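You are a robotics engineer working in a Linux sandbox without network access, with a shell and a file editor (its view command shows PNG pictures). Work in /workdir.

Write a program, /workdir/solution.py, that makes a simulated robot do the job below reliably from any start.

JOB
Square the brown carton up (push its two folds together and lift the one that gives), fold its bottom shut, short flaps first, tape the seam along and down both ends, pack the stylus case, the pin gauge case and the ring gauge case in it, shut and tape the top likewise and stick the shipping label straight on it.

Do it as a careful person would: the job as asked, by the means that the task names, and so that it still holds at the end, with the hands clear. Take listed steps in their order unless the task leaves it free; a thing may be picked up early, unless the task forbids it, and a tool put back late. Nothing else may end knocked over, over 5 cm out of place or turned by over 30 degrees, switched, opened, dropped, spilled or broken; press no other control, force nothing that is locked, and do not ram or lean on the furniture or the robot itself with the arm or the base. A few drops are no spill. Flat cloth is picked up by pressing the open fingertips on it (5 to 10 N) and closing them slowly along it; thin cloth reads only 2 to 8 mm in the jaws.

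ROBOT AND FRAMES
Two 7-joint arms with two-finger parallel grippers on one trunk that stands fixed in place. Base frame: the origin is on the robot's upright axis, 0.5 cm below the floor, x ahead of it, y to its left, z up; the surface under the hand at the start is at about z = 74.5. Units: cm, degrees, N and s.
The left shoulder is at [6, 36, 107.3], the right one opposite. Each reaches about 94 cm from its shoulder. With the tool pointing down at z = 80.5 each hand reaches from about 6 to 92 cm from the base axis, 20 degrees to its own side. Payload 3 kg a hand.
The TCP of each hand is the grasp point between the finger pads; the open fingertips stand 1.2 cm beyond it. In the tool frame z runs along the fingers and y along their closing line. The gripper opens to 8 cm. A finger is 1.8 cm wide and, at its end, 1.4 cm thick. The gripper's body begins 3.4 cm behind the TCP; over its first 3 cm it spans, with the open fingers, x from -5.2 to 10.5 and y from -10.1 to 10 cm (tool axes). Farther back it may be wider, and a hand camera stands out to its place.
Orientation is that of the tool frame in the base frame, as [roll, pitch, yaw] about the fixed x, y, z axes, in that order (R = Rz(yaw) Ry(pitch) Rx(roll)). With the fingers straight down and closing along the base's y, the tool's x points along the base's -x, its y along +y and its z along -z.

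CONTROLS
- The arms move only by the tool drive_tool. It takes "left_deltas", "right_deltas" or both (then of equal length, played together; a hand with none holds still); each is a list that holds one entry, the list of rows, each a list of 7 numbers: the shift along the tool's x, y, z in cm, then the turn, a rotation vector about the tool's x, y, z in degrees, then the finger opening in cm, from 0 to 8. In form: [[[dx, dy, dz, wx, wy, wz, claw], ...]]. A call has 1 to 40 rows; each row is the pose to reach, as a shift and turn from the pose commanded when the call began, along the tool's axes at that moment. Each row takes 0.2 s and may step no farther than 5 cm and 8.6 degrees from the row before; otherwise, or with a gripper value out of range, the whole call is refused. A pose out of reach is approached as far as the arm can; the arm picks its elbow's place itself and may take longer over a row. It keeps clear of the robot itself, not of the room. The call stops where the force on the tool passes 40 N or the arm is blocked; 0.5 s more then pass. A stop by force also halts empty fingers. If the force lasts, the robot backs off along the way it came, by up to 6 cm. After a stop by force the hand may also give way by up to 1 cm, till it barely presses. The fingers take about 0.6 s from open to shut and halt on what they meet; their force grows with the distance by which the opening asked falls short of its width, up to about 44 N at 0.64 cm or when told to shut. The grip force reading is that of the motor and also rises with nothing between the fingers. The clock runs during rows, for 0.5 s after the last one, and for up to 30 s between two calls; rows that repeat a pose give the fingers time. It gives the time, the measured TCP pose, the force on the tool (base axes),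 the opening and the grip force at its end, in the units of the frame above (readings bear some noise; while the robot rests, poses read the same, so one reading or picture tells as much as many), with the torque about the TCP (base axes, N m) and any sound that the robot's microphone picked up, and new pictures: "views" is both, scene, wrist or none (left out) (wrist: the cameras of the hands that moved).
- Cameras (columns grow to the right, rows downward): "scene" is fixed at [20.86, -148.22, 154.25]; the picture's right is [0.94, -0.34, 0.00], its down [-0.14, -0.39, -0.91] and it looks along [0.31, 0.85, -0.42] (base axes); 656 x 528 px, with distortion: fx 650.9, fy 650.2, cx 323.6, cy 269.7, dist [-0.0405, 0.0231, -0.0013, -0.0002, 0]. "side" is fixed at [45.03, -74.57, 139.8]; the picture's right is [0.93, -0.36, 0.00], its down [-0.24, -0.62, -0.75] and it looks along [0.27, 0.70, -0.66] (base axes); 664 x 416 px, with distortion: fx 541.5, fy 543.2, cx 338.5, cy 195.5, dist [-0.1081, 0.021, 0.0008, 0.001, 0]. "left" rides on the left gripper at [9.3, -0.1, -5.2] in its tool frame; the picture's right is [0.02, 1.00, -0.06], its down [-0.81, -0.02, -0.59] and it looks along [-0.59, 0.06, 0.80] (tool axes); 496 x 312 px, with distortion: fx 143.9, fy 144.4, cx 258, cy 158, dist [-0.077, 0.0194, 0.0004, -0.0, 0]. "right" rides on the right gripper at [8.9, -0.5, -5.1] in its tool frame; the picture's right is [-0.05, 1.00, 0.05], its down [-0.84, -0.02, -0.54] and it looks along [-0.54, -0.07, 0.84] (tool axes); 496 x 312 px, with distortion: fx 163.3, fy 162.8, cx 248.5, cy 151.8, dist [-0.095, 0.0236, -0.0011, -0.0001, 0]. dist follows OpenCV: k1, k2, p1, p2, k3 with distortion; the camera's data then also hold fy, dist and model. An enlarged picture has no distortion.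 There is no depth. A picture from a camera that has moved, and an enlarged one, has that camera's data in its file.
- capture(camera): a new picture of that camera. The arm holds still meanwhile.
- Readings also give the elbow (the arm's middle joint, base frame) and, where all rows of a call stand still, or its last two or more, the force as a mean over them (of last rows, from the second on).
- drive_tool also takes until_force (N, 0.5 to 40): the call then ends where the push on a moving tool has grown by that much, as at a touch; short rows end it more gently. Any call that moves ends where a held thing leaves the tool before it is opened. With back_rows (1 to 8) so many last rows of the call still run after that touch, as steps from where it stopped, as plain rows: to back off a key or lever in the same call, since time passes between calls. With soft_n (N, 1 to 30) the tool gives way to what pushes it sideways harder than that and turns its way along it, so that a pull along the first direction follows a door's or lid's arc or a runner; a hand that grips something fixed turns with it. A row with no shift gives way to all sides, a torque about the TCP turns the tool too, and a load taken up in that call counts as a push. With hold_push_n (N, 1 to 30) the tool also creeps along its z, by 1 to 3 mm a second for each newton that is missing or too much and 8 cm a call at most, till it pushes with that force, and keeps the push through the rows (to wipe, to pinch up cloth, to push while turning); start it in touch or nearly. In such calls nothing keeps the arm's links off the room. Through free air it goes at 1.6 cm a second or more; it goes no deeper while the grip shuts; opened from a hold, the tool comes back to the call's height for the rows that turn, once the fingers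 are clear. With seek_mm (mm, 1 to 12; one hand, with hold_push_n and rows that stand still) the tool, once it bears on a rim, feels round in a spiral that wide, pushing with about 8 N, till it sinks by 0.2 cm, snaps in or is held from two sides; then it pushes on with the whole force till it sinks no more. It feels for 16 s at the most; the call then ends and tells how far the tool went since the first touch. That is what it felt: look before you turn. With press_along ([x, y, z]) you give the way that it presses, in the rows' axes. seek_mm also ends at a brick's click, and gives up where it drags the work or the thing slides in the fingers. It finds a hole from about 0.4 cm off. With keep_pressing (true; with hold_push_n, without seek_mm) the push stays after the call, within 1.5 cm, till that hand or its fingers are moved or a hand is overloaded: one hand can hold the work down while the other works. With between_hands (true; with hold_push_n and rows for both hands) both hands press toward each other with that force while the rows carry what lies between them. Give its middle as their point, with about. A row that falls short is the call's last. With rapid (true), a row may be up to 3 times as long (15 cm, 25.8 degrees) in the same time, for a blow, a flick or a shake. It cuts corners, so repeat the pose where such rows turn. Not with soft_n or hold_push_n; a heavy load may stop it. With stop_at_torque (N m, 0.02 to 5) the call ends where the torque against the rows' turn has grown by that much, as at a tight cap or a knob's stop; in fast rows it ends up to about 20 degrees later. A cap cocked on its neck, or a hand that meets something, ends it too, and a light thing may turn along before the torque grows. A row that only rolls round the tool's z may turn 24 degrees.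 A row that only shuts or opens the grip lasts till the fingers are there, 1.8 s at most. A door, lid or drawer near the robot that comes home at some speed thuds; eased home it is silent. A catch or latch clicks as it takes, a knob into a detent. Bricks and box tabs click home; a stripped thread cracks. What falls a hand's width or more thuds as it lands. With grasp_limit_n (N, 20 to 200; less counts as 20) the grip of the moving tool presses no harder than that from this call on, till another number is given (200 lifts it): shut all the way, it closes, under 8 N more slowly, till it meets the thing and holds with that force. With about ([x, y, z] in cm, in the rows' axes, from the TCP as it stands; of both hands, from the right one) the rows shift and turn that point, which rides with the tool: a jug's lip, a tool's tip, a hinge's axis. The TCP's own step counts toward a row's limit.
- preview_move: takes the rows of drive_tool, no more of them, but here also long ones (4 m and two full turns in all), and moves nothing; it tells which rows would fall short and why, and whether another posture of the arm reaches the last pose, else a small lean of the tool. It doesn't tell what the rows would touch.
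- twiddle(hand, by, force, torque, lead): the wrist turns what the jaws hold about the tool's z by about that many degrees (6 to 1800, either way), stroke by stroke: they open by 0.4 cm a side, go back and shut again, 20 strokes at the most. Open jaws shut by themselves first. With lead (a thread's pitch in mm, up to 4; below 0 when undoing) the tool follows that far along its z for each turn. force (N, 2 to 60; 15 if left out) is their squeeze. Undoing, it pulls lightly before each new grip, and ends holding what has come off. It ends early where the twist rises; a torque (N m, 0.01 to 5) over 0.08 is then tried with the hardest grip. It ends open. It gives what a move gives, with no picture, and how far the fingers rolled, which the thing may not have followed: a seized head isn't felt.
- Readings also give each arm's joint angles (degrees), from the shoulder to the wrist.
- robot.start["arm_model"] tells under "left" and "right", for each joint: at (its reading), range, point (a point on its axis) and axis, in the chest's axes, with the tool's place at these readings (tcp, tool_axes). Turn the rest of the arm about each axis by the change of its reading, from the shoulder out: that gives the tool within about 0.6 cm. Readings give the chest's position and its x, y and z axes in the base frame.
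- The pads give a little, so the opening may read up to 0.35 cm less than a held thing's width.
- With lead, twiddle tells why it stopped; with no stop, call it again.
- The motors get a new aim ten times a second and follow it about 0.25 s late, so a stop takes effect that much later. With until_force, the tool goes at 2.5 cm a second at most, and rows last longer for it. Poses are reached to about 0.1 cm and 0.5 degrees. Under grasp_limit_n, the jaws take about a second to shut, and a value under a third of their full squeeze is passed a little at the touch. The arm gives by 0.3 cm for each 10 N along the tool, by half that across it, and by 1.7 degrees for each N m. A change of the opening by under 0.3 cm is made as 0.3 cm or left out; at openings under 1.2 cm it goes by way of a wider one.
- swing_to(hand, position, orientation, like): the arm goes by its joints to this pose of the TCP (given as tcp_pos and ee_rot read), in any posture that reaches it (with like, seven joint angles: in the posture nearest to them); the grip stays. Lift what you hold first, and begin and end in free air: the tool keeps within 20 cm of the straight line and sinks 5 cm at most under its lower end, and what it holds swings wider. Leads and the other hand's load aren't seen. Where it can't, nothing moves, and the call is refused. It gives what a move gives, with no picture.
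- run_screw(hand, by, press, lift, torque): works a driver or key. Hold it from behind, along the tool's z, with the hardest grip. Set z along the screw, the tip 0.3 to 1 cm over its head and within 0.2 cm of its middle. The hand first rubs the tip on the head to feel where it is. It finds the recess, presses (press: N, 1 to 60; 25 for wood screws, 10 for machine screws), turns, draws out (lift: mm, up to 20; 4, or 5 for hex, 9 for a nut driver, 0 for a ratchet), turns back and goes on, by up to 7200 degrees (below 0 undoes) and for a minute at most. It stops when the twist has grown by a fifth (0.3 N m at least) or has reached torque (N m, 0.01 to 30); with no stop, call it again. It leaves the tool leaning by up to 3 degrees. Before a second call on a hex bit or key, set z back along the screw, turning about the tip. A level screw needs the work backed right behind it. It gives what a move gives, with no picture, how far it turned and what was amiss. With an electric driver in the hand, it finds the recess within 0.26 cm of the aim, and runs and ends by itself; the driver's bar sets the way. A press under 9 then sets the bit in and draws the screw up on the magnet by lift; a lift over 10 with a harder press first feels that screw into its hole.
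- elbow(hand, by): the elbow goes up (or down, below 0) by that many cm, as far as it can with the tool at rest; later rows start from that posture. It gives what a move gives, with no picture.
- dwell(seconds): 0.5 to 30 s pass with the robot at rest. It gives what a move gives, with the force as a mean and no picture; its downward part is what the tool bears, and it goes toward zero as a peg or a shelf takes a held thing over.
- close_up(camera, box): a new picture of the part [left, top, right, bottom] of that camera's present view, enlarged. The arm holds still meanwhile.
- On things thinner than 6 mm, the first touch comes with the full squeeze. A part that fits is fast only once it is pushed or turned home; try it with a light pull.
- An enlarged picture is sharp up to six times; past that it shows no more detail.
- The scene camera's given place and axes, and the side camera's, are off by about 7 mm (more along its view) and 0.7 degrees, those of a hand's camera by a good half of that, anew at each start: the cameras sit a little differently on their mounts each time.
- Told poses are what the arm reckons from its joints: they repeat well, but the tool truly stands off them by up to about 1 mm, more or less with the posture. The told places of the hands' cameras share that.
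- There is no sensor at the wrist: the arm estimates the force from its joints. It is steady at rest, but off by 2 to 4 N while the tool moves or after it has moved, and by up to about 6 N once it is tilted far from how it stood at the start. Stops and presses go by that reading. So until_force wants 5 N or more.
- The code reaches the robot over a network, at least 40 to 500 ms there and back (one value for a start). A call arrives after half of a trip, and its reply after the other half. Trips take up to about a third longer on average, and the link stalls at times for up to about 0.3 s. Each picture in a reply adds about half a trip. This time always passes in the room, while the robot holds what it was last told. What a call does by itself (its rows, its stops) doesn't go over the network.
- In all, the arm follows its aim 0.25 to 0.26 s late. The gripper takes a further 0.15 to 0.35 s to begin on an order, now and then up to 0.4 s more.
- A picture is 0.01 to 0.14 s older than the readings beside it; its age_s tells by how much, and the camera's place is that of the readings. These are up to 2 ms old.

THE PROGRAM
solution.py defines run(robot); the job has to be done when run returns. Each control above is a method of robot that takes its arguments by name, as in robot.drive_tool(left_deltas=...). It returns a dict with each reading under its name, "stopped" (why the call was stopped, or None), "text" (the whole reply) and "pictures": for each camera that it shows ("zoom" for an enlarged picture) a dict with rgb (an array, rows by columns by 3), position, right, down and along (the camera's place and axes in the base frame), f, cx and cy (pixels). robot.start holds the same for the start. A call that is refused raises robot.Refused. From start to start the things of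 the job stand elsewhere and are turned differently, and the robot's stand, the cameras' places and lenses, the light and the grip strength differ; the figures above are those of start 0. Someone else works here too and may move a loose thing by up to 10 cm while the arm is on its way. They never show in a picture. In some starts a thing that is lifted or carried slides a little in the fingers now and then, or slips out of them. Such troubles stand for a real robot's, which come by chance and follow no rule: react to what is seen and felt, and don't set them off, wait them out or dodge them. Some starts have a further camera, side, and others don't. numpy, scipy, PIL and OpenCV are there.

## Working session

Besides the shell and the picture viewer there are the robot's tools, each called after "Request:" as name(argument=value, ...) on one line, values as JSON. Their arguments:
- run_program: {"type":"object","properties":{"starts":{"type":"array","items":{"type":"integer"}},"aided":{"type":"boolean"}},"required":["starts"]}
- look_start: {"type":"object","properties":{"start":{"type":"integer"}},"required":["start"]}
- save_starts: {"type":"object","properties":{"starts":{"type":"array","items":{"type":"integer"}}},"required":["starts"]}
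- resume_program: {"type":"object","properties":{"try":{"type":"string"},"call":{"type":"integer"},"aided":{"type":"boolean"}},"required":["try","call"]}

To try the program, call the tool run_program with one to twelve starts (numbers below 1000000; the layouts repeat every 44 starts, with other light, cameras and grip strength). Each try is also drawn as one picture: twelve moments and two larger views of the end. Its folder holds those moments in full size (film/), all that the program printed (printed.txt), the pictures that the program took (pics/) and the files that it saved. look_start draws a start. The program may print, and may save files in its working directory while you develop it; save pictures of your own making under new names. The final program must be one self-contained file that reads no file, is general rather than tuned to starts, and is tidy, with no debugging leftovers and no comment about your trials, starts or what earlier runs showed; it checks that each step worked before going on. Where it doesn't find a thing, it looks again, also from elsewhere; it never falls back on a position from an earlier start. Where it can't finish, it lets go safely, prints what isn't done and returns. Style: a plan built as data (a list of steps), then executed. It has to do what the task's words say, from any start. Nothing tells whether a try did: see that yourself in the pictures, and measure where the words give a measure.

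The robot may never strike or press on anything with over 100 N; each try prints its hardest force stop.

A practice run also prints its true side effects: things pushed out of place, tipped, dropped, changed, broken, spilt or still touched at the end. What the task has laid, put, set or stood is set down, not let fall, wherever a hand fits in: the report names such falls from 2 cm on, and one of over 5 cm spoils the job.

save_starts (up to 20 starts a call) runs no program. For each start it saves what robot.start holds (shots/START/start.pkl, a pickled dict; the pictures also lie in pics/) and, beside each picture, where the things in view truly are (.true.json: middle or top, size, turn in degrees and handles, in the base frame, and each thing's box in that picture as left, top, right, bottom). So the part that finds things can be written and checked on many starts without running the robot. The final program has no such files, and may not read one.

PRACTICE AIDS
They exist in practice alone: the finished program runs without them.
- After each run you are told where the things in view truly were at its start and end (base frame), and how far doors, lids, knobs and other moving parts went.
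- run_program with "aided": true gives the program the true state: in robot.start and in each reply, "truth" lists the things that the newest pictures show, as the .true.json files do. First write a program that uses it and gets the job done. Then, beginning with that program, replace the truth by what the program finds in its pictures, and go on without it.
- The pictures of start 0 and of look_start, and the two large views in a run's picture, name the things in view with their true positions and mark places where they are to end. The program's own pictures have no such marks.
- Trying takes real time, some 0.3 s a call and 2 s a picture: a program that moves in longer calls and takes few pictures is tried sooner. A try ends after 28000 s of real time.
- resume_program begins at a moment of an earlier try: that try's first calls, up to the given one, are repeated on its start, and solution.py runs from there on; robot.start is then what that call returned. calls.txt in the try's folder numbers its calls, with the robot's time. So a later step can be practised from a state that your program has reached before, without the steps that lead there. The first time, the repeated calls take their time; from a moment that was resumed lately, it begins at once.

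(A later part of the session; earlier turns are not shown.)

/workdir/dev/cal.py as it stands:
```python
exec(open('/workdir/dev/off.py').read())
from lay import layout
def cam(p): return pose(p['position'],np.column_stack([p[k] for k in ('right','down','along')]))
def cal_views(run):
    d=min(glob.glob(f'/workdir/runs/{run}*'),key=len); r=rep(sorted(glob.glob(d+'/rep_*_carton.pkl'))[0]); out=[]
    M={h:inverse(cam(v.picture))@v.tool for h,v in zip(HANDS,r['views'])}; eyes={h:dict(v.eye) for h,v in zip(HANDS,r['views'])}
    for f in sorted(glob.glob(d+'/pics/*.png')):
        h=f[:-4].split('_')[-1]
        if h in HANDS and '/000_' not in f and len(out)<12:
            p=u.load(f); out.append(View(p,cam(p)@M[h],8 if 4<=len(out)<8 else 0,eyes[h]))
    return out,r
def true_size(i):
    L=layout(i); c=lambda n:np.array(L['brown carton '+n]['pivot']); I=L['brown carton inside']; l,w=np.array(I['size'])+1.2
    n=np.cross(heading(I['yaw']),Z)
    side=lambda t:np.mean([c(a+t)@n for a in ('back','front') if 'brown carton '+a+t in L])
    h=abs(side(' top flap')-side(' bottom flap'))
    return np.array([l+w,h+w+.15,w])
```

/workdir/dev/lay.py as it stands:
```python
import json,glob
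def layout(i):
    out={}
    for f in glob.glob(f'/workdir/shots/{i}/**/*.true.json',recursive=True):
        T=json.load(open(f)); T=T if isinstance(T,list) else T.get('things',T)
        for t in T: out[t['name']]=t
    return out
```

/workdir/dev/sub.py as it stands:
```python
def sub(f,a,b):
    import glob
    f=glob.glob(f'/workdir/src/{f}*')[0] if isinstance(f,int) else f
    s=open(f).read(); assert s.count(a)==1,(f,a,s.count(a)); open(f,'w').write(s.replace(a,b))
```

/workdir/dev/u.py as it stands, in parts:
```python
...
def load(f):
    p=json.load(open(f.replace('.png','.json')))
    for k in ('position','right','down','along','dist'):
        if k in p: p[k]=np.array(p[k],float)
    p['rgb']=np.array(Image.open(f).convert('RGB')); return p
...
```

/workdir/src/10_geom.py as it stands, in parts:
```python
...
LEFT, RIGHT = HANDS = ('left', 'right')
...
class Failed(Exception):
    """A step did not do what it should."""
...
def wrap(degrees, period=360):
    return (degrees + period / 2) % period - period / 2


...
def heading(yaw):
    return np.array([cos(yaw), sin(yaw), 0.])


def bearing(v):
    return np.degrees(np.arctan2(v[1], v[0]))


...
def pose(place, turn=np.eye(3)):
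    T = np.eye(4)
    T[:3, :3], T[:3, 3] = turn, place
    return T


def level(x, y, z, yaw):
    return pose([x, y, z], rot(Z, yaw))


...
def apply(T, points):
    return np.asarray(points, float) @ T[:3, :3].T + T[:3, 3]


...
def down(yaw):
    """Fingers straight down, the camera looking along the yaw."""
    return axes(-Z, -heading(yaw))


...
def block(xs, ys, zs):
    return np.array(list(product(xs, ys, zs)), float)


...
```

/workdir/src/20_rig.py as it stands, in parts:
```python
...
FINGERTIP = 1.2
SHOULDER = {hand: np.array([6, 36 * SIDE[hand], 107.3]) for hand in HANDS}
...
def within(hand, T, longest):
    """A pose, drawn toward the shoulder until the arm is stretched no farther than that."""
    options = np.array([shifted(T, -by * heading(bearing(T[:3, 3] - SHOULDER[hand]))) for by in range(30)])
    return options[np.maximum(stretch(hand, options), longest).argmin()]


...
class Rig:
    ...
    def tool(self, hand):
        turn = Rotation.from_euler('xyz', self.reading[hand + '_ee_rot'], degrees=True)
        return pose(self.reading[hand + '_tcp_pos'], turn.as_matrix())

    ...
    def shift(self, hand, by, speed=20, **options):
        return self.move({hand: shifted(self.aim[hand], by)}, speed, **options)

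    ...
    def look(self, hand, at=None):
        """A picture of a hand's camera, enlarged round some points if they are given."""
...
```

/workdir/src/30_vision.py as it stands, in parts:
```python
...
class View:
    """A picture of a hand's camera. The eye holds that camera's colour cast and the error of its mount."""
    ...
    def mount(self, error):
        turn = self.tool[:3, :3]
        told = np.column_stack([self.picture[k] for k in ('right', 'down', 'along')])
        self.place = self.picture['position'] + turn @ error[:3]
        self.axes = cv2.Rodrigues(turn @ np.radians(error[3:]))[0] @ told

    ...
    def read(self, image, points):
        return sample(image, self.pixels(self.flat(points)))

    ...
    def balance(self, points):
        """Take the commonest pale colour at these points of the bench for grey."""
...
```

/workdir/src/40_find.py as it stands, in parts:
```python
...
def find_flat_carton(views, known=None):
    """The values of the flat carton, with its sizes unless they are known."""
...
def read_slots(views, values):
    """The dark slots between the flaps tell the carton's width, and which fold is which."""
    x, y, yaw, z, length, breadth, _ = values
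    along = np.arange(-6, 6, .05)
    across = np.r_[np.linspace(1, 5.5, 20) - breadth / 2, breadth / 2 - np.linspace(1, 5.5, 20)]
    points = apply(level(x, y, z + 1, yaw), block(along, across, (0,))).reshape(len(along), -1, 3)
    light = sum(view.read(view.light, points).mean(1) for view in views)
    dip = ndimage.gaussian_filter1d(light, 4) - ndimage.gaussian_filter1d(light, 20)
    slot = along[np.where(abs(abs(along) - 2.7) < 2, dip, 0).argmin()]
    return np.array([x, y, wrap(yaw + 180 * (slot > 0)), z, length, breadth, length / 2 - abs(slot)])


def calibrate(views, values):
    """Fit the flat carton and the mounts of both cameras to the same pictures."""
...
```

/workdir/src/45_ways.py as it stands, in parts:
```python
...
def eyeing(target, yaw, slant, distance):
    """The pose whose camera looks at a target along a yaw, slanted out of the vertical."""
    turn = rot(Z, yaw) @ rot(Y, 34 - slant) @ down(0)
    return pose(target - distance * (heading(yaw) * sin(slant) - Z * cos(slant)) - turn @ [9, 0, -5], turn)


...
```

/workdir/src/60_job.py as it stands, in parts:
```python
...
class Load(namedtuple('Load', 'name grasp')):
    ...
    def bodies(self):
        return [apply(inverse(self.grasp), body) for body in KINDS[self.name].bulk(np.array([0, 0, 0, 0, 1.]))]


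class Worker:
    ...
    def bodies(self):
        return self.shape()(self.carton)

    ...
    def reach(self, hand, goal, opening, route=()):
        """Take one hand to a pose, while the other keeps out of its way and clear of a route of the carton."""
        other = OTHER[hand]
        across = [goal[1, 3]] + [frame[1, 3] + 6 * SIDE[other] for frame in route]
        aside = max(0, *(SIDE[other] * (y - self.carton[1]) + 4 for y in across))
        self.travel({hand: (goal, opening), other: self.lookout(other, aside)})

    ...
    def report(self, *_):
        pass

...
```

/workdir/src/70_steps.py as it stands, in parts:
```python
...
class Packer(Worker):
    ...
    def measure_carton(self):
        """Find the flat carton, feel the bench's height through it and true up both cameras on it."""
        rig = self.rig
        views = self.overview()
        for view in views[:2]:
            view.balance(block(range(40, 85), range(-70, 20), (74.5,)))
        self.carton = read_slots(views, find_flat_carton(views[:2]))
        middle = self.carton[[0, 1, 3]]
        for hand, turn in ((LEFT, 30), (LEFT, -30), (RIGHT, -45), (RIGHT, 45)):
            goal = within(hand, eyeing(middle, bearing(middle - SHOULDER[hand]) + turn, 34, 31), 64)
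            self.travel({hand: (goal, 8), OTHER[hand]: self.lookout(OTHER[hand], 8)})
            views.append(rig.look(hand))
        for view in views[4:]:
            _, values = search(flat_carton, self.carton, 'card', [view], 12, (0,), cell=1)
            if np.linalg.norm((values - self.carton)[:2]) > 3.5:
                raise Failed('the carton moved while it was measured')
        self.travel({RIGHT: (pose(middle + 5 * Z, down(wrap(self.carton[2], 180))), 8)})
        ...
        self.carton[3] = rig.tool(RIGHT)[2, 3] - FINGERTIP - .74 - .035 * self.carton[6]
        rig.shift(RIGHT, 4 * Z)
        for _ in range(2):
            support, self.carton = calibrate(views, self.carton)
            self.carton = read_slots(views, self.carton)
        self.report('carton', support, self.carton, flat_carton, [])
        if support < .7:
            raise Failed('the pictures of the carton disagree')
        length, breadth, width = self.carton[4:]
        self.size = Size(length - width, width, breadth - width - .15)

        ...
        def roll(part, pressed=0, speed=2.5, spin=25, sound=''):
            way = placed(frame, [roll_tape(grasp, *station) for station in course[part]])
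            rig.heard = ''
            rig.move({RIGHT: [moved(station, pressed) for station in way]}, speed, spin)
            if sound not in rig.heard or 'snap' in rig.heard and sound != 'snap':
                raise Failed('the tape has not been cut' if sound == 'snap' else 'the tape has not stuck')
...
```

```bash
cd /workdir && cat > /tmp/a.py <<'E'
exec(open('/workdir/dev/cal.py').read())
import warnings; warnings.simplefilter('ignore')
sets={'old':range(8),'zoom4':[0,1,2,3,9,11,15,17],'zoom6':[9,11,13,15,17,19],'z6+far':[0,1,2,3,9,11,13,15,17,19],'n6':[0,1,2,3,8,10,12,14,16,18]}
R={k:[] for k in sets}
for s in (1,2,12,23,30,35):
    D=pickle.load(open(f'runs/106_start{s}/data.pkl','rb')); st=pickle.load(open(f'runs/106_start{s}/state_1.pkl','rb'))
    T=D['truth']; c=lambda n:np.array(T['brown carton '+n]['pivot']); I=T['brown carton inside']; l,w=np.array(I['size'])+1.2
    h=np.mean([np.linalg.norm(c(a+' top flap')-c(a+' bottom flap')) for a in ('back','front')])
    mid=np.mean([c(a+b) for a in ('back','front','left','right') for b in (' top flap',' bottom flap')],0)
    tr=np.r_[mid[:2],I['yaw'],mid[2]-.4-.0175*w,l+w,h+w+.15,w]
    for k,idx in sets.items():
        eyes={h:dict(e) for h,e in st[3].items()}
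        views=[View(D['views'][i][2],D['views'][i][3],D['views'][i][4],eyes[D['views'][i][1]]) for i in idx]
        v=st[0]['carton']
        for _ in range(2):
            sup,v=calibrate(views,v); v=read_slots(views,v)
        R[k].append(np.r_[s,sup,wrap(v-tr),eyes[LEFT]['mount'][:3],eyes[RIGHT]['mount'][:3]])
for k in R: print(k); print(np.array(R[k]))
E
python3 /tmp/a.py
```

```text
old
[[ 1.    0.95 -0.04  0.07  0.22  0.1   0.37  0.29 -0.02  0.51 -0.61 -0.06  0.08  0.39 -0.  ]
 [ 2.    0.93  0.06 -0.02 -0.01  0.04  0.36  0.27  0.28  0.19 -0.04 -0.63 -0.13 -0.07  0.19]
 [12.    0.93 -0.02 -0.01  0.47  0.1   0.23  0.25 -0.03  0.03 -0.34 -0.2   0.61 -0.4  -0.87]
 [23.    0.9   0.   -0.12  0.52  0.06  0.35  0.27  0.08 -0.52  0.36  0.7   0.43 -0.11  0.01]
 [30.    0.92  0.06 -0.02  0.66  0.1   0.26  0.31  0.18  0.32 -0.47 -0.25 -0.44 -0.16 -0.1 ]
 [35.    0.92  0.03  0.01 -0.1   0.07  0.02 -0.03  0.06 -0.33 -0.11  0.2  -0.34 -0.04  0.26]]
zoom4
[[ 1.    0.96  0.02  0.11  0.17  0.1   0.44  0.32  0.02  0.6  -0.67 -0.02  0.23  0.31 -0.01]
 [ 2.    0.92  0.04 -0.02  0.15  0.04  0.33  0.26  0.27  0.4  -0.21 -0.54 -0.01 -0.07  0.33]
 [12.    0.95 -0.02  0.    0.5   0.1   0.14  0.21 -0.08  0.03 -0.32 -0.12  0.65 -0.38 -0.8 ]
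 [23.    0.88 -0.   -0.01  0.61  0.06  0.23  0.21  0.07 -0.38  0.27  0.84  0.62 -0.07  0.11]
 [30.    0.9   0.17  0.01  0.91  0.1   0.33  0.4   0.17  0.5  -0.56 -0.26 -0.29 -0.15 -0.05]
 [35.    0.93  0.06  0.02  0.09  0.07  0.   -0.01  0.1  -0.34 -0.06  0.35 -0.3  -0.09  0.36]]
zoom6
[[ 1.    0.99  0.02  0.07  0.    0.1   0.06  0.08 -0.17  0.28 -0.42  0.02 -0.09  0.25  0.11]
 [ 2.    0.99  0.06 -0.02 -0.07  0.04  0.33  0.23  0.31  0.26 -0.03 -0.71 -0.22  0.02  0.15]
 [12.    1.    0.01  0.01  0.17  0.1  -0.01  0.05 -0.15 -0.11 -0.11 -0.03  0.42 -0.14 -0.78]
 [23.    0.99 -0.03 -0.02  0.39  0.06  0.01  0.04 -0.04 -0.5   0.38  0.99  0.31  0.18  0.08]
 [30.    0.98  0.11  0.    0.81  0.1   0.16  0.14  0.13  0.34 -0.33 -0.16 -0.55 -0.07 -0.08]
 [35.    0.98  0.08  0.01 -0.19  0.07  0.33  0.25  0.32 -0.1   0.03  0.06 -0.24  0.02  0.03]]
z6+far
[[ 1.    0.96  0.02  0.1   0.22  0.1   0.4   0.31  0.    0.57 -0.68 -0.02  0.19  0.3   0.01]
 [ 2.    0.94  0.05 -0.02  0.08  0.04  0.35  0.29  0.27  0.37 -0.2  -0.56 -0.05 -0.08  0.25]
 [12.    0.96 -0.01 -0.01  0.5   0.1   0.12  0.19 -0.09  0.01 -0.3  -0.1   0.61 -0.35 -0.78]
 [23.    0.89 -0.03  0.01  0.59  0.06  0.17  0.15  0.03 -0.4   0.26  0.92  0.53  0.04  0.15]
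 [30.    0.92  0.15  0.    0.83  0.1   0.28  0.36  0.19  0.48 -0.54 -0.17 -0.34 -0.19 -0.07]
 [35.    0.94  0.1   0.01  0.11  0.07  0.07  0.07  0.14 -0.33 -0.08  0.28 -0.29 -0.15  0.23]]
n6
[[ 1.    0.96  0.02  0.09  0.23  0.1   0.4   0.31 -0.    0.5  -0.68 -0.08  0.09  0.32 -0.02]
 [ 2.    0.94  0.07  0.   -0.05  0.04  0.36  0.28  0.28  0.24 -0.09 -0.58 -0.12 -0.06  0.19]
 [12.    0.95  0.01 -0.03  0.49  0.1   0.17  0.21 -0.06  0.   -0.31 -0.17  0.57 -0.33 -0.83]
 [23.    0.9  -0.03 -0.03  0.55  0.06  0.25  0.22  0.07 -0.43  0.3   0.86  0.5   0.01  0.06]
 [30.    0.92  0.12 -0.01  0.73  0.1   0.28  0.3   0.19  0.34 -0.49 -0.21 -0.42 -0.22 -0.13]
 [35.    0.93  0.11  0.02 -0.08  0.07  0.08  0.04  0.14 -0.35 -0.06  0.17 -0.33 -0.1   0.18]]
```

```bash
cd /workdir && python3 - <<'E'
s=open('/tmp/a.py').read()
s=s.replace("l,w=np.array(I['size'])+1.2","m=lambda a:(c(a+' top flap')+c(a+' bottom flap'))/2; e=heading(I['yaw']); l=(m('right')-m('left'))@e; w=(m('back')-m('front'))@e")
s=s.replace("sets={'old':range(8),'zoom4':[0,1,2,3,9,11,15,17],'zoom6':[9,11,13,15,17,19],'z6+far':[0,1,2,3,9,11,13,15,17,19],'n6':[0,1,2,3,8,10,12,14,16,18]}","sets={'zoom4':[9,11,15,17],'zoom6':[9,11,13,15,17,19],'n6':[8,10,12,14,16,18]}")
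s=s.replace("['mount'][:3]","['mount']").replace("I['yaw'],mid","bearing(m('right')-m('left')),mid")
open('/tmp/a.py','w').write(s)
E
python3 /tmp/a.py
```

```text
zoom4
[[ 1.    1.    0.01  0.07 -0.37  0.1   0.17  0.18 -0.06  0.33 -0.37  0.05  0.17  0.05  0.44 -0.09  0.24  0.09  0.02 -0.06 -0.41]
 [ 2.    1.    0.05 -0.02  0.04  0.04  0.   -0.03  0.08  0.18 -0.01 -0.51 -0.07 -0.32  0.08 -0.32  0.03  0.34 -0.06 -0.15 -0.15]
 [12.    1.    0.    0.01 -0.15  0.1  -0.6  -0.42 -0.41 -0.36 -0.14  0.36  0.05  0.04  0.1   0.17 -0.18 -0.35 -0.43  0.   -0.01]
 [23.    0.99 -0.01 -0.04  0.27  0.06  0.34  0.26  0.08 -0.37  0.37  0.79 -0.29 -0.05  0.28  0.51  0.13 -0.13 -0.   -0.26 -0.39]
 [30.    0.98  0.1   0.01  0.29  0.1   0.1   0.07  0.09  0.32 -0.33 -0.13  0.11  0.23  0.06 -0.51 -0.02  0.    0.03 -0.02 -0.01]
 [35.    0.97  0.08  0.    0.22  0.07  0.42  0.25  0.26 -0.04  0.04  0.02 -0.27 -0.07 -0.24 -0.21  0.02 -0.02  0.21 -0.07 -0.13]]
zoom6
[[ 1.    0.99  0.02  0.07 -0.34  0.1   0.15  0.18 -0.07  0.28 -0.42  0.02  0.12  0.14  0.38 -0.09  0.25  0.11  0.04 -0.08 -0.42]
 [ 2.    0.99  0.06 -0.02  0.02  0.04  0.23  0.16  0.24  0.26 -0.03 -0.71 -0.1  -0.26  0.09 -0.22  0.02  0.15 -0.07 -0.12 -0.14]
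 [12.    1.    0.01  0.01 -0.27  0.1  -0.08 -0.04 -0.25 -0.11 -0.11 -0.03  0.04  0.04  0.22  0.42 -0.14 -0.78 -0.42  0.08  0.09]
 [23.    0.99 -0.03 -0.02  0.27  0.06  0.05  0.07 -0.02 -0.5   0.38  0.99 -0.32 -0.08  0.35  0.31  0.18  0.08  0.05 -0.21 -0.42]
 [30.    0.98  0.11  0.    0.24  0.1   0.14  0.11  0.11  0.34 -0.33 -0.16  0.1   0.23  0.07 -0.55 -0.07 -0.08 -0.05  0.08 -0.01]
 [35.    0.98  0.08  0.01  0.11  0.07  0.35  0.22  0.28 -0.1   0.03  0.06 -0.34 -0.05 -0.19 -0.24  0.02  0.03  0.2  -0.06 -0.13]]
n6
[[ 1.    0.98 -0.    0.07 -0.27  0.1   0.29  0.3  -0.    0.38 -0.43 -0.06  0.09 -0.01  0.35 -0.08  0.23  0.02 -0.02 -0.17 -0.53]
 [ 2.    0.98  0.08  0.   -0.08  0.04  0.23  0.14  0.19  0.18  0.05 -0.62 -0.14 -0.42  0.19 -0.26  0.03  0.13 -0.15 -0.15 -0.07]
 [12.    0.98 -0.    0.   -0.24  0.1  -0.1  -0.05 -0.26 -0.08 -0.1  -0.02  0.05 -0.09  0.19  0.44 -0.18 -0.73 -0.52 -0.08  0.06]
 [23.    0.96 -0.03 -0.03  0.3   0.06  0.2   0.19  0.05 -0.37  0.34  0.98 -0.48 -0.3   0.39  0.34  0.15 -0.02 -0.02 -0.28 -0.47]
 [30.    0.98  0.11 -0.01  0.23  0.1   0.18  0.16  0.08  0.35 -0.33 -0.13  0.02  0.09  0.12 -0.5  -0.07 -0.11 -0.09 -0.09  0.03]
 [35.    0.96  0.09  0.02 -0.05  0.07  0.41  0.22  0.26 -0.06  0.06 -0.03 -0.39 -0.09 -0.18 -0.2   0.   -0.02  0.05 -0.18 -0.08]]
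```

```bash
cd /workdir && python3 - <<'E'
s=open('/tmp/a.py').read()
s=s.replace("sets={'zoom4':[9,11,15,17],'zoom6':[9,11,13,15,17,19],'n6':[8,10,12,14,16,18]}","""sets={'zoom6':[9,11,13,15,17,19]}
import matplotlib; matplotlib.use('Agg'); import matplotlib.pyplot as plt
fig,ax=plt.subplots(2,3,figsize=(13,7)); ax=list(ax.ravel())""")
s=s.replace("        R[k].append","""        x, y, yaw, z, length, breadth, _ = v
        along=np.arange(-1.5,1.5,.03); across = np.r_[np.linspace(1, 5.5, 20) - breadth / 2, breadth / 2 - np.linspace(1, 5.5, 20)]
        P=apply(level(x, y, z + 1.27, yaw), block(along-(l-w)/2, across, (0,))).reshape(len(along), -1, 3); a=ax.pop(0)
        for w_ in views: a.plot(along,w_.read(w_.light,P).mean(1))
        a.grid()
        R[k].append""")
open('/tmp/a.py','w').write(s+"plt.tight_layout(); plt.savefig('/tmp/m.png',dpi=80)\n")
E
python3 /tmp/a.py | tail -1
```

```text
Traceback (most recent call last):
  File "/tmp/a.py", line 4, in <module>
    import matplotlib; matplotlib.use('Agg'); import matplotlib.pyplot as plt
    ^^^^^^^^^^^^^^^^^
ModuleNotFoundError: No module named 'matplotlib'
```

View /tmp/m.png

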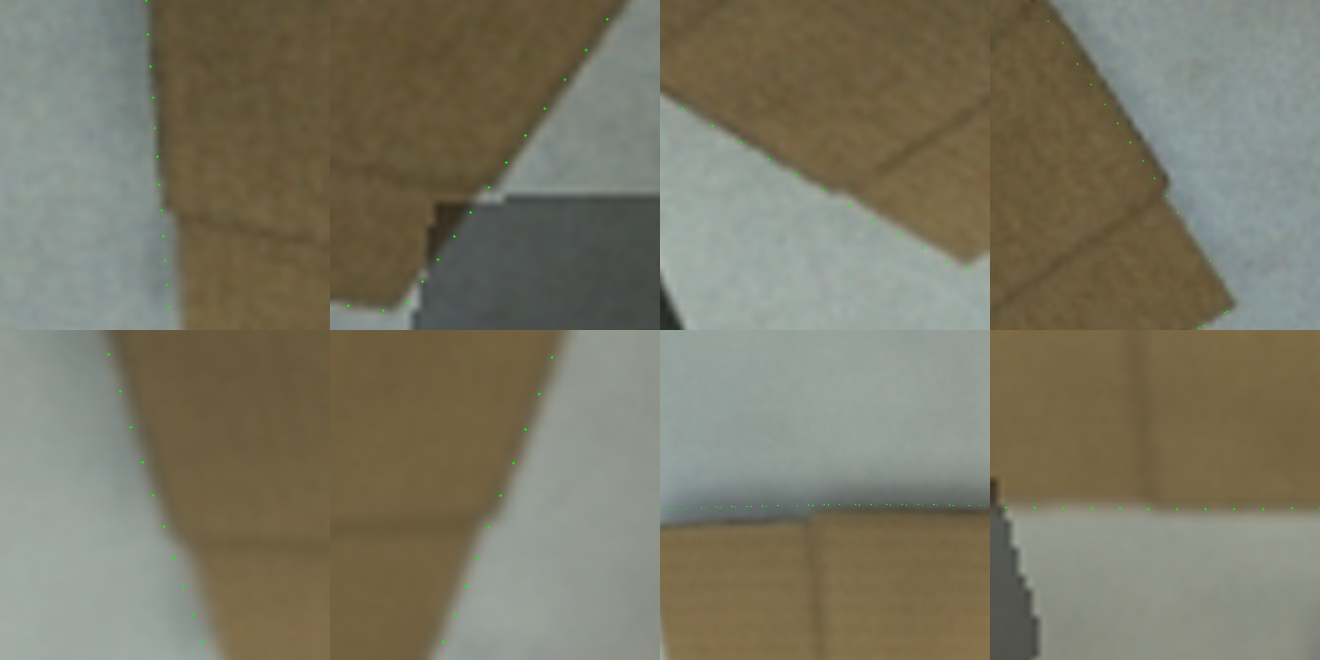

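```bash
cd /workdir && python3 - <<'E'
exec(open('dev/sub.py').read())
sub(40,'''level(x, y, z + 1, yaw), block(along''','''level(x, y, z + 1.27, yaw), block(along''')
sub(40,'''    dip = ndimage.gaussian_filter1d(light, 4) - ndimage.gaussian_filter1d(light, 20)
''','''    rise = ndimage.gaussian_filter1d(light, 2, order=1)
    dip = np.roll(rise, 7) - np.roll(rise, -7)
''')
s=open('/tmp/a.py').read()
s=''.join(l for l in s.splitlines(True) if not any(k in l for k in('plt','a.plot','a.grid','P=apply','along=np','length, breadth, _')))
open('/tmp/a.py','w').write(s)
E
python3 /tmp/a.py | cut -c1-62
```

```text
zoom6
[[ 1.    1.    0.02  0.08 -0.34  0.1   0.17  0.19  0.09  0.29 
 [ 2.    0.99  0.06 -0.02 -0.01  0.04  0.24  0.16  0.15  0.26 
 [12.    0.99  0.01  0.   -0.25  0.1  -0.03 -0.02 -0.02 -0.09 
 [23.    1.   -0.03 -0.02  0.26  0.06  0.06  0.08  0.04 -0.49 
 [30.    0.98  0.11  0.    0.23  0.1   0.14  0.11  0.06  0.34 
 [35.    0.98  0.09  0.01  0.11  0.07  0.35  0.22  0.18 -0.11 
```

```bash
cd /workdir && python3 - <<'E'
s=open('src/70_steps.py').read()
a=s.index("        for hand, turn in ((LEFT, 30), (LEFT, -30)"); b=s.index("        length, breadth, width = self.carton[4:]")
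s=s[:a]+'''        self.reach(RIGHT, pose(middle + 5 * Z, down(wrap(self.carton[2], 180))), 8)
        if not rig.shift(RIGHT, -6 * Z, 1.5, until_force=7):
            raise Failed('the carton was not felt')
        rig.shift(RIGHT, -.3 * Z)
        self.carton[3] = rig.tool(RIGHT)[2, 3] - FINGERTIP - .8 - .035 * self.carton[6]
        rig.shift(RIGHT, 4 * Z)
        close = []
        for hand, (turn, distance) in product((RIGHT, LEFT), ((-1, 27), (0, 21), (1, 39))):
            yaw = bearing(middle - SHOULDER[hand]) + 36 * turn
            self.reach(hand, within(hand, eyeing(middle + 8 * turn * heading(yaw + 90), yaw, 30, distance), 64), 8)
            close.append(rig.look(hand, middle + .8 * (np.concatenate(self.bodies()) - middle)))
        for pictures in (views + close, close):
            support, self.carton = calibrate(pictures, self.carton)
            self.carton = read_slots(close, self.carton)
        self.report('carton', support, self.carton, flat_carton, close)
        if support < .8 or np.linalg.norm(self.carton[:2] - middle[:2]) > 4:
            raise Failed('the pictures of the carton disagree')
'''+s[b:]
open('src/70_steps.py','w').write(s)
E
cat > /tmp/a.py <<'E'
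exec(open('/workdir/dev/cal.py').read())
# slot side from the overview alone (z unknown)
for d in sorted(glob.glob('runs/106_*')+glob.glob('runs/098_*')):
    s=int(d.split('start')[1]); I=layout(s)['brown carton inside']
    if '106' in d:
        D=pickle.load(open(d+'/data.pkl','rb')); eyes={h:{'mount':np.zeros(6)} for h in HANDS}
        views=[View(v[2],v[3],v[4],eyes[v[1]]) for v in D['views'][:4]]
    else:
        views=cal_views(d[5:])[0][:4]
        for v in views: v.mount(np.zeros(6))
    for view in views[:2]: view.balance(block(range(40, 85), range(-70, 20), (74.5,)))
    v=read_slots(views, find_flat_carton(views[:2])); print(s,round(wrap(v[2]-I['yaw']),1),round(v[6]-I['size'][1]-1.2,2))
E
python3 /tmp/a.py; sed -n 108,310p src/70_steps.py; cat src/90_plan.py
```

```text
1 -0.1 -0.64
12 0.8 -0.56
2 -0.3 0.42
21 0.3 0.26
23 2.3 -1.04
7 -0.6 0.14
1 0.2 -0.68
12 0.9 -0.62
2 -0.4 0.39
23 2.4 0.2
30 0.9 -0.11
35 2.5 -0.43
        rig.move({RIGHT: frame @ raise_tube(size, 66, 0, -.3)}, 1.5, until_force=5)
        rig.grip(RIGHT, 3.5)
        rig.shift(RIGHT, 5 * Z)
        self.state, self.carton[4] = 'standing', 66
        self.watch((20, 0, 0))

    def fold_shorts(self):
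        """Crease both short flaps at once, which also pulls the carton square."""
        rig, size, rim = self.rig, self.size, self.rim
        self.settle(needs_for_shorts(size, rim), (10, 0, 0))
        frame = self.frame(90)

        def both(*steps):
            return placed(frame, {hand: [push_short(size, rim, hand, *step) for step in steps] for hand in HANDS})
        self.travel({hand: way[0] for hand, way in both((0, 4.5)).items()})
        rig.move(both((0, 1.2), (0, 0)), 2.5)
        idle = rig.force(LEFT) + rig.force(RIGHT)
        rig.move(both(*((bend, 0) for bend in range(8, 117, 9))), 2.5)
        rig.wait(CREASING)
        resistance = (rig.force(LEFT) + rig.force(RIGHT) - idle)[2]
        rig.move(both(*((bend, 0) for bend in (100, 85, 70, 55))), 2.5)
        rig.move({hand: shifted(rig.aim[hand], SIDE[hand] * 4 * frame[:3, 0] + 3 * Z) for hand in HANDS}, 8)
        self.carton[4:6] = 88, 57
        self.watch((5, 20, 0))
        if resistance < 6 or self.carton[4] < 82:
            raise Failed('the short flaps are not folded')

    def fold_longs(self):
        """Crease both long flaps over the short ones, which the left hand holds down at first."""
        rig, size, rim = self.rig, self.size, self.rim
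        self.settle(needs_to_seal(size, rim, gun_grasp()), (5, 10, 0))
        frame, upright = self.frame(15), min(self.carton[6], 0)

        def riding(hand, bends, off=None):
            return placed(frame, [ride_long(size, rim, hand, bend, off) for bend in bends])
        holding = placed(frame, hold_shorts(size, rim))
        self.travel({LEFT: moved(holding[0], 2 * Z), RIGHT: riding(RIGHT, [upright], 1.5)[0]})
        rig.move({LEFT: holding}, 2.5)
        rig.move({RIGHT: riding(RIGHT, np.linspace(upright, 38, 5))}, 3)
        rig.shift(LEFT, 11 * Z, 10)
        self.travel({LEFT: self.lookout(LEFT)})
        for hand, first in ((RIGHT, 40), (LEFT, upright)):
            if hand == LEFT:
                self.travel({LEFT: riding(LEFT, [first], 1.5)[0], RIGHT: self.lookout(RIGHT)})
            rig.move({hand: riding(hand, (*np.arange(first, 88, 10), 90))}, 3, 20)
            rig.wait(CREASING)
            rig.move({hand: riding(hand, (80, 70, 60), 0) + riding(hand, [50], .5) + riding(hand, [35], 2)}, 6)
        self.carton[4:] = 88, 85, 33
        self.watch((3, 0, 20))
        if self.carton[6] < 18:
            raise Failed('the long flaps have not stayed down')

    def raise_gun(self):
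        """Hold the tape gun upright beside the carton and see how it sits in the fingers."""
        rig = self.rig
        self.take(GUN)
        rig.shift(RIGHT, 8 * (Z - X), 10)
        self.travel({RIGHT: placed(self.frame(15), show_gun(self.size, gun_grasp()))})
        tool = rig.tool(RIGHT)

        def shape(values):
            return [apply(tool @ inverse(gun_grasp(*values)), part) for part in GUN_PARTS]
        points = np.concatenate(shape(()))
        self.travel({LEFT: (within(LEFT, eyeing(points.mean(0), self.carton[2] - 45, 60, 31), 66), 8)})
        rig.look(LEFT)
        views = [rig.look(LEFT, points)]
        support, values = max((fit(shape, (along, 2.6, droop), (2, .6, 8), 'black', views, (2, 1.4, 1, .6, .4))
                               for along, droop in product((5, 3), (2, 8, 13, 18))), key=lambda match: match[0])
        self.report('grasp', support, values, shape, views)
        if support < .4:
            raise Failed('the tape gun is not seen in the fingers')
        self.held[RIGHT] = Load(GUN, gun_grasp(*values))
        return gun_grasp(*values)

    def tape_seam(self):
        """Hold the long flaps shut and run the tape up the far end, along the seam and down the near end."""
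        rig, size, rim = self.rig, self.size, self.rim
        grasp = self.raise_gun()
        frame = self.frame(15)
        seam = frame[:3, 0]
        course, shutting = tape_course(size, rim), placed(frame, hold_longs(size, rim, min(self.carton[6], 60)))

        def roll(part, pressed=0, speed=2.5, spin=25, sound=''):
            way = placed(frame, [roll_tape(grasp, *station) for station in course[part]])
            rig.heard = ''
            rig.move({RIGHT: [moved(station, pressed) for station in way]}, speed, spin)
            if sound not in rig.heard or 'snap' in rig.heard and sound != 'snap':
                raise Failed('the tape has not been cut' if sound == 'snap' else 'the tape has not stuck')
        self.travel({LEFT: moved(shutting[0], 2 * Z)})
        rig.move({LEFT: shutting}, 2.5)
        rig.call('elbow', hand=LEFT, by=12)
        rig.press(LEFT, -Z, 5)
        roll('start', speed=8)
        roll('up', rig.press(RIGHT, -seam, 9, .45, 'rip') - .3 * seam, sound='rip')
        roll('onto')
        pressed = rig.press(RIGHT, -Z, 9)
        roll('first', pressed)
        rig.move({LEFT: placed(frame, [moved(hold_longs(size, rim)[-1], by) for by in ([-1, .5, .7], [-4, 16, 2])]
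                               + [moved(steady(size, rim), by) for by in ([0, 8, 6], Z, 0)])}, 10)
        rig.press(LEFT, -Z, 18, .25)
        roll('along', pressed, 4, sound='rip')
        roll('round')
        pressed = rig.press(RIGHT, seam, 9, .35, 'rip') + .25 * seam
        roll('down', pressed, sound='rip')
        roll('cut', pressed, spin=12, sound='snap')
        roll('off', speed=6)
        self.travel({RIGHT: placed(frame, show_gun(size, grasp))})
        rig.move({LEFT: placed(frame, moved(steady(size, rim), [0, 2, 5]))}, 6)

    def return_gun(self):
        """Lay the tape gun where it lay."""
        if RIGHT not in self.held:
            self.take(GUN)
        self.set_down(RIGHT, self.homes[GUN])
        self.carton[4:] = 90, 90, 88
        self.watch((0, 0, 15))

    def turn_over(self):
        """Take the carton between both hands and roll it onto its taped bottom."""
        rig, size, frame = self.rig, self.size, self.frame(15)
        diagonal = bearing(np.add(size, .8))
        turn = 90 - diagonal - self.carton[2]

        def both(*steps):
            return placed(frame, {hand: [roll_over(size, hand, *step) for step in steps] for hand in HANDS})
        self.travel({hand: way[0] for hand, way in both((0, 0, 0, 3.5)).items()})
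        idle = rig.squeeze()
        for off in (-.3, -.5, -.7, -.9):
            rig.move(both((0, 0, 0, off)), 2)
            if rig.squeeze() - idle > 6:
                break
        else:
            raise Failed('the carton is not between the hands')
        rig.move(both(*((share * turn, 0, 10, off) for share in np.linspace(0, 1, 8)),
                      *((turn, roll, 10, off) for roll in range(10, 181, 10)), (turn, 180, 2, off)), 6, 25)
        rig.move(both((turn, 180, 0, off)), 2.5)
        rig.move({hand: [(rig.aim[hand], 6)] * 3 + [way[0][0]] for hand, way in both((turn, 180, 0, 3.5)).items()}, 4)
        self.rim, self.carton[2], self.carton[4:] = size.height + .2, 90 + diagonal, (90, 0, 0)
        self.watch()

    def bend_top(self, station, long, there, back):
        """Take both hands through their stations on two facing top flaps, hold them and let them go."""
        def both(steps):
            return placed(self.frame(135), {hand: [station(self.size, hand, long, *step) for step in steps] for hand in HANDS})
        self.travel({hand: way[0] for hand, way in both(there).items()})
        self.rig.move(both(there), 6)
        self.rig.wait(CREASING)
        self.rig.move(both(back), 6)

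    def spread_top(self):
        """Bend the top flaps wide open, so that a hand gets deep enough to set the cases down."""
        self.settle(needs_to_pack(self.size))
        for long in (0, 1):
            self.bend_top(spread_flap, long, [(0, 1.5), *((flare, 0) for flare in range(0, 141, 10))], [(125, 0), (110, 0), (90, .5), (70, 1)])
        self.carton[5:] = -75
        self.watch((0, 15, 15))
        if self.carton[5:].max() > -55:
            raise Failed('the top flaps have not stayed open')

    def pack(self, name):
        """Lower a case into the carton until it or the hand touches."""
        rig = self.rig
        hand = self.take(name)
        goals = self.frame(135) @ list(berths(self.size, name, self.homes[name][4], self.held[hand].grasp))
        goal = min(goals, key=lambda T: twist(hand, T) + strain(hand, shifted(T, 12 * Z)[None], 27, 55))
        self.reach(hand, shifted(goal, 9 * Z), 0)
        rig.move({hand: shifted(goal, -.4 * Z)}, 2.5, until_force=7)
        self.report('berth', rig.tool(hand)[2, 3] - goal[2, 3], (rig.tool(hand) @ inverse(self.held[hand].grasp))[2] - [0, 0, 0, self.bench.z + FLOOR], None, [])
        peek(rig, self.carton[[0,1,3]] + 10*Z, 16); rig.look(hand) # dev
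        if rig.tool(hand)[2, 3] > goal[2, 3] + 1.2:
            raise Failed(f'the {name} does not go in')
        rig.grip(hand, rig.opening(hand) + .9)
        del self.held[hand]
        rig.shift(hand, 7 * Z, 6)
        self.watch((0, 10, 10))

    def gather_top(self):
        """Bend the top flaps upright again, the long ones first, since upright short ones would block them."""
        for long in (1, 0):
            self.bend_top(gather_flap, long, [(78, 2), *((flare, 0) for flare in np.linspace(78, -17, 12))], [(5, 1.5)])
            self.carton[5 + long] = -1
        self.watch((0, 15, 15))
        if abs(self.carton[5:]).max() > 20:
            raise Failed('the top flaps do not stand upright')

    def recover(self):
        """After a mishap: put down what is still held, back away and find what has slipped out."""
        rig, lost = self.rig, []
        for hand, (name, grasp) in list(self.held.items()):
            if rig.opening(hand) < 1:
                frame = rig.tool(hand) @ inverse(self.held.pop(hand).grasp)
                self.bench.things[name] = np.r_[frame[:2, 3], self.homes[name][2:]]
                lost.append((hand, name))
        rig.move({hand: (rig.aim[hand], 0 if hand in self.held else max(rig.claw[hand], 3)) for hand in HANDS})
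        rig.move({hand: shifted(rig.aim[hand] @ pose(-3 * Z), 2 * Z) for hand in HANDS}, 5)
        for hand, (name, _) in list(self.held.items()):
            self.set_down(hand, self.homes[name])
        for hand, name in lost:
            self.seek(name)


# ---------------------------------------------------------------- the plan

Step = namedtuple('Step', 'what action arguments', defaults=[()])
PLAN = [
    Step('measure the flat carton', Packer.measure_carton),
    Step('survey the bench', Packer.survey_bench),
    Step('square the carton up', Packer.square_up),
    Step('stand it bottom up', Packer.stand_up),
    Step('fold the short bottom flaps', Packer.fold_shorts),
    Step('fold the long bottom flaps', Packer.fold_longs),
    Step('tape the bottom', Packer.tape_seam),
    Step('put the tape gun back', Packer.return_gun),
    Step('turn the carton over', Packer.turn_over),
    Step('spread the top flaps', Packer.spread_top),
    Step('pack the stylus case', Packer.pack, (STYLI,)),
    Step('pack the pin gauge case', Packer.pack, (PINS,)),
    Step('pack the ring gauge case', Packer.pack, (RING,)),
    Step('raise the top flaps', Packer.gather_top),
    Step('fold the short top flaps', Packer.fold_shorts),
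    Step('fold the long top flaps', Packer.fold_longs),
    Step('tape the top', Packer.tape_seam),
    Step('put the tape gun back', Packer.return_gun),
]
ATTEMPTS = 3


def carry_out(packer, step):
    """Try a step until it works, and tell whether it did."""
    for _ in range(ATTEMPTS):
        try:
            step.action(packer, *step.arguments)
            return True
        except Failed as failure:
            print(f'Could not {step.what}: {failure}.')
        try:
            packer.recover()
        except Failed as failure:
            print(f'Could not step back: {failure}.')
    return False


def run(robot):
    packer = Packer(robot)
    for done, step in enumerate(PLAN):
        if not carry_out(packer, step):
            print('Not done: ' + '; '.join(left.what for left in PLAN[done:]) + '.')
            return
```

```bash
cd /workdir; cat dev/l1.py dev/l2.py; sed -n 1,26p src/45_ways.py; sed -n '/^Needs/,$p' src/45_ways.py; grep -n "def steady" -A6 src/45_ways.py
```

```text
def run(robot):
    g = Rig(robot)
    c = np.array([76.4, 17.5, 82.0]); f = hd(22); s = np.cross(Z, f)
    R = axes(f * cd(35) - Z * sd(35), s)
    E = c - 5.7 * f
    T = pose(E + .4 * f, R)
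    g.go('right', pose([40, -30, 112], down(0))); pic = g.snap('scene')
    def see(p=c, r=11): g.zoom_at('scene', pic, p, r); log(g.fresh.get('shipping label'))
    g.go('left', [shifted(T, -6 * f + 12 * Z), shifted(T, -4 * f)], claw=2.5); log(g.q('left'))
    g.go('left', T, v=1); see()
    for cl in (1.3, 0):
        g.grip('left', cl); see()
    for d in (-.2 * f + 1 * Z, -.6 * f + 3 * Z, -2.5 * f + 7.5 * Z):
        g.go('left', shifted(T, d), v=.6); see(c + d / 2)
def run(robot):
    g = Rig(robot); g.claw['left'] = 0
    pic = g.snap('scene')
    f = hd(-20); s = np.cross(Z, f); E = np.array([63, -18, 75.8])
    def T(d, h, tilt): return pose(E + d * f + h * Z, axes(f * cd(tilt) - Z * sd(tilt), s))
    def see(p=E + 5 * f + 3 * Z, r=11): g.zoom_at('scene', pic, p, r); log(g.fresh.get('shipping label'))
    g.go('right', pose([40, -45, 112], down(0)))
    g.go('left', [shifted(g.aim['left'], 8 * Z), T(0, 18, 35)], v=2); see(E + 14 * Z)
    g.go('left', T(3, 9.5, 35), v=1); see()
    g.go('left', T(1.5, 6.5, 45), v=1); see()
    g.go('left', T(.8, 2.5, 65), v=1, w=4); see()
    g.grip('left', 1.5); see()
    g.go('left', T(-2, 4, 65), v=.6); see()
    g.go('left', T(-5, 14, 65), v=2); see()


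# ---------------------------------------------------------------- the hands' stations, in the carton's frame

TAIL = 5  # how far the tape runs down each end


def placed(frame, stations):
    """Stations (pose, opening) of a frame, in the base frame."""
    if isinstance(stations, dict):
        return {hand: placed(frame, way) for hand, way in stations.items()}
    if isinstance(stations, list):
        return [placed(frame, station) for station in stations]
    return frame @ stations[0], stations[1]


def moved(station, by):
    return shifted(station[0], by), station[1]


def touching(turn, point, push):
    """The pose in which the fingertips' foremost edge pushes on a point."""
    edge = turn @ [.7 * np.sign(round(turn[:, 0] @ push, 6)), 0, 1]
    return pose(point - .2 * push - edge, turn)


Needs = namedtuple('Needs', 'stations swept footing spots room reach', defaults=[np.zeros((0, 3)), (27, 66)])


def spots_at(first_yaw, last_yaw):
    return block(range(40, 78, 2), range(-40, 21, 2), range(first_yaw, last_yaw + 1, 6))


def needs_to_open(size):
    half, stand = (size.length + size.width) / 2, pose([(cos(57) - 1) * size.width / 2, 0, 0])
    footing = block(np.linspace(-half, half, 18), np.linspace(-size.tube / 2, size.tube / 2, 13), (0,))
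    return Needs({LEFT: [stop_fold(size, -2), stop_fold(size, 0, 60), stop_fold(size, -3, 76)],
                  RIGHT: [lift_fold(size, 2, 2 * X), lift_fold(size, 64, X), lift_fold(size, 130, -Z)]
                  + [(stand @ raise_tube(size, 57, tilt, 0) @ pose(-3 * Z), 3) for tilt in (90, 45, 0)]},
                 np.r_[footing, block((-half - 4,), np.linspace(-12, 12, 13), (4,))], footing * .85, spots_at(-122, -50))


def footing_of(size, margin=0.):
    return block(np.linspace(-1, 1, 12), np.linspace(-1, 1, 9), (0,)) * [size.length / 2 + margin, size.width / 2 + margin, 0]


def needs_for_shorts(size, rim):
    stations = {hand: [push_short(size, rim, hand, 0, 4), push_short(size, rim, hand, 110)] for hand in HANDS}
    return Needs(stations, footing_of(size, 3), footing_of(size, 3), spots_at(60, 108))


def needs_to_seal(size, rim, grasp):
    course = [station for part in tape_course(size, rim).values() for station in (part[0], part[-1])]
    taping = [roll_tape(grasp, *station) for station in course]
    stations = {hand: [ride_long(size, rim, hand, bend) for bend in (0, 90)] for hand in HANDS}
    stations[LEFT] += [hold_shorts(size, rim)[-1], hold_longs(size, rim)[-1], steady(size, rim)]
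    stations[RIGHT] += taping
    for hand in HANDS if rim > size.height + 1 else ():
        stations[hand] += [roll_over(size, hand, *step) for step in ((0, 0, 0, 3.5), (40, 90, 10, 0), (30, 180, 0, 3.5))]
    gun = np.concatenate([apply(T @ inverse(grasp), np.concatenate(GUN_PARTS)) for T, _ in taping])
    spots = spots_at(-6, 18)
    x, y, yaw = spots.T
    arms_pass = (x >= 52) & (np.maximum(yaw - 22, -16) <= y) & (y <= 2)
    return Needs(stations, np.r_[footing_of(size, 3), gun], footing_of(size, 4), spots[arms_pass], reach=(21, 68))


def needs_to_pack(size):
    stations = {hand: [station for long in (0, 1) for station in (
        spread_flap(size, hand, long, 0), spread_flap(size, hand, long, 140), gather_flap(size, hand, long, 80, 2))]
        for hand in HANDS}
    stations[LEFT] += [(pose([x, 0, 18], down(90)), 0) for x in (-8, 8)]
    room = np.concatenate([drum(x, 0, size.width + 5, (0,)) for x in (-3, 3)] + [footing_of(size, 5)])
    return Needs(stations, footing_of(size, 5), footing_of(size, 2), spots_at(114, 150), room)
137:def steady(size, rim):
138-    """The left hand just over a long flap, leaning so far that the gun passes its camera."""
139-    return touching(leaning(-Y, 62), np.array([1, size.width / 2 - 1, rim + .3]), -Z), 7
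140-
141-
142-def roll_over(size, hand, turn, roll, lift, off):
143-    """The hands astride two opposite corners, while the carton is turned and rolled about that diagonal.
```

```bash
cd /workdir && cat src/50_bench.py; grep -l -i label runs/04*/log.txt runs/04*/solution.py 2>/dev/null | head; ls runs | sed -n 38,52p | tr '\n' ' '
```

```text
# ---------------------------------------------------------------- room on the bench

def cells(points):
    return tuple(np.clip(np.int32(points[..., k] - AREA[0, 0, k] + .5), 0, AREA.shape[k] - 1) for k in (0, 1))


def lowest(points):
    """The lowest of the points over each patch of ground."""
    points = points[np.argsort(points[:, 2])]
    return points[np.unique(np.floor(points[:, :2] / 1.5), axis=0, return_index=True)[1]]


def sweep(stations):
    return np.concatenate([apply(T, hand_points(opening)) for T, opening in stations])


def strain(hand, tools, shortest, longest):
    """By how much the worst of some poses is too near to the shoulder or too far from it."""
    lengths = stretch(hand, tools)
    return np.maximum(np.maximum(shortest - lengths, lengths - longest), 0).max(-1)


class Bench:
    """What stands where on the bench, and where there is room to work."""

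    def __init__(self, z, edge, leaflet, clutter, things):
        self.z, self.edge, self.clutter, self.things = z, edge, clutter, things
        frame, half = leaflet
        self.leaflet = [apply(frame, block((0, 4), (-half, half), (k - 1.5, k))) for k in np.arange(1.5, 29, 1.5)]
        self.clutter &= self.heights(self.bulk(things), 6) <= z

    def bulk(self, names):
        return [body for name in names for body in KINDS[name].bulk(self.things[name])]

    def fixtures(self):
        return self.leaflet + self.bulk(name for name in self.things if name not in CASES)

    def cases(self):
        return [name for name in CASES if name in self.things]

    def heights(self, bodies, margin):
        """How high the bodies reach within a margin of each cm of the area."""
        tops = np.zeros(AREA.shape[:2], np.float32)
        for body in sorted(bodies, key=lambda body: body[:, 2].max()):
            hull = cv2.convexHull(np.int32((body - AREA[0, 0])[:, 1::-1] * 16))
            cv2.fillConvexPoly(tops, hull, float(body[:, 2].max()), shift=4)
        return cv2.dilate(tops, cv2.getStructuringElement(cv2.MORPH_ELLIPSE, (2 * margin + 1,) * 2))

    def crowding(self, bodies, points, margins=(1, 2, 4)):
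        """For each set of points, the share of the margins round the bodies that it enters."""
        at = cells(points)
        return np.mean([(self.heights(bodies, m)[at] + m / 2 > points[..., 2]).any(-1) for m in margins], 0)

    def overhang(self, points):
        return np.maximum(self.edge[1] - points @ self.edge[0], 0).max(-1)

    def trouble(self, points, room):
        """What it costs to sweep each set of points: fixtures must stay clear, cases in the room have to be set aside."""
        return (40 * self.crowding(self.fixtures(), points) ** 3
                + sum(4 * self.crowding(self.bulk([name]), room, (2, 2, 2, 4)) for name in self.cases()))

    def in_the_way(self, points):
        return [name for name in self.cases() if self.crowding(self.bulk([name]), points, (2,))]

    def spot(self, needs, present, symmetry):
        """The best (x, y, yaw) for a stage of the work, and the points that the stage sweeps there."""
        spots = needs.spots.copy()
        frames = np.array([level(x, y, self.z, yaw) for x, y, yaw in spots])
        costs = (((spots[:, 2] - spots[:, 2].mean()) / 25) ** 2 + ((spots[:, 1] + 10) / 20) ** 2
                 + 4 * self.overhang(spread(frames, needs.footing)))
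        spots[:, 2] = present[2] + wrap(spots[:, 2] - present[2], symmetry)
        effort = np.linalg.norm((spots - present) / [1, 1, 5], axis=1)
        spots[effort < 1.6] = present
        costs += .08 * effort + (effort >= 1.6)
        for hand, stations in needs.stations.items():
            costs += strain(hand, frames[:, None] @ np.array([T for T, _ in stations]), *needs.reach) ** 2 / 2
        points = lowest(np.r_[needs.swept, sweep(needs.stations[LEFT] + needs.stations[RIGHT])])
        few, room = np.argsort(costs)[:1500], np.r_[points, needs.room]
        costs = costs[few] + self.trouble(spread(frames[few], points), spread(frames[few], room))
        x, y, yaw = best = spots[few[costs.argmin()]]
        self.cost = costs.min()  # dev
        return best, apply(level(x, y, self.z, yaw), room)

    def route(self, start, goal, footing):
        """Frames that slide a footing from one (x, y, yaw) to another, if need be turning it on a third spot."""
        def steps(*stops):
            return np.concatenate([np.linspace(a, b, 9)[1:] for a, b in zip(stops, stops[1:])])
        routes = [steps(*np.linspace(start, goal, 4))]
        for via in (start + goal)[:2] / 2 + block(range(-15, 16, 3), range(-18, 19, 3), (0,))[:, :2]:
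            routes.append(steps(start, np.r_[via, start[2]], np.r_[via, goal[2]], goal))
        routes = np.array(routes)
        frames = np.array([[level(x, y, self.z, yaw) for x, y, yaw in route] for route in routes])
        points = spread(frames[:, 1:], footing).reshape(len(routes), -1, 3)
        costs = (.1 * np.linalg.norm(np.diff(routes[..., :2], axis=1), axis=2).sum(1) + self.trouble(points, points)
                 + 40 * (self.heights(self.fixtures(), 0)[cells(points)] > self.z).sum(1) ** .5
                 + 4 * self.overhang(frames[..., :3, 3] - 9 * self.edge[0]))
        return list(frames[costs.argmin()]), points[costs.argmin()]

    def free_places(self, swept, bodies):
        """Places for a case on bare bench or mat, clear of swept points and bodies, each with its room."""
        taken = self.clutter | (self.heights(self.fixtures() + bodies, 2) > 0) | (AREA @ self.edge[0] < self.edge[1])
        low = np.zeros_like(taken)
        low[cells(swept[swept[:, 2] < self.z + 7])] = True
        room, distance = ndimage.distance_transform_edt(~taken), ndimage.distance_transform_edt(~low)
        free = ((room >= 7) & (distance >= 10))[::2, ::2]
        return AREA[::2, ::2][free] + self.z * Z, (np.minimum(room, 10) + np.minimum(distance, 24) / 3)[::2, ::2][free]
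runs/043_start0/log.txt
runs/045_start0/log.txt
runs/046_start0/log.txt
runs/043_start0/solution.py
runs/044_start0/solution.py
runs/045_start0/solution.py
runs/046_start0/solution.py
runs/048_start0/solution.py
runs/049_start15/solution.py
runs/049_start21/solution.py
040_start2 041_start2 042_start2 043_start0 044_start0 045_start0 046_start0 047_start10 047_start24 047_start26 047_start3 047_start39 048_start0 049_start15 049_start21 
```

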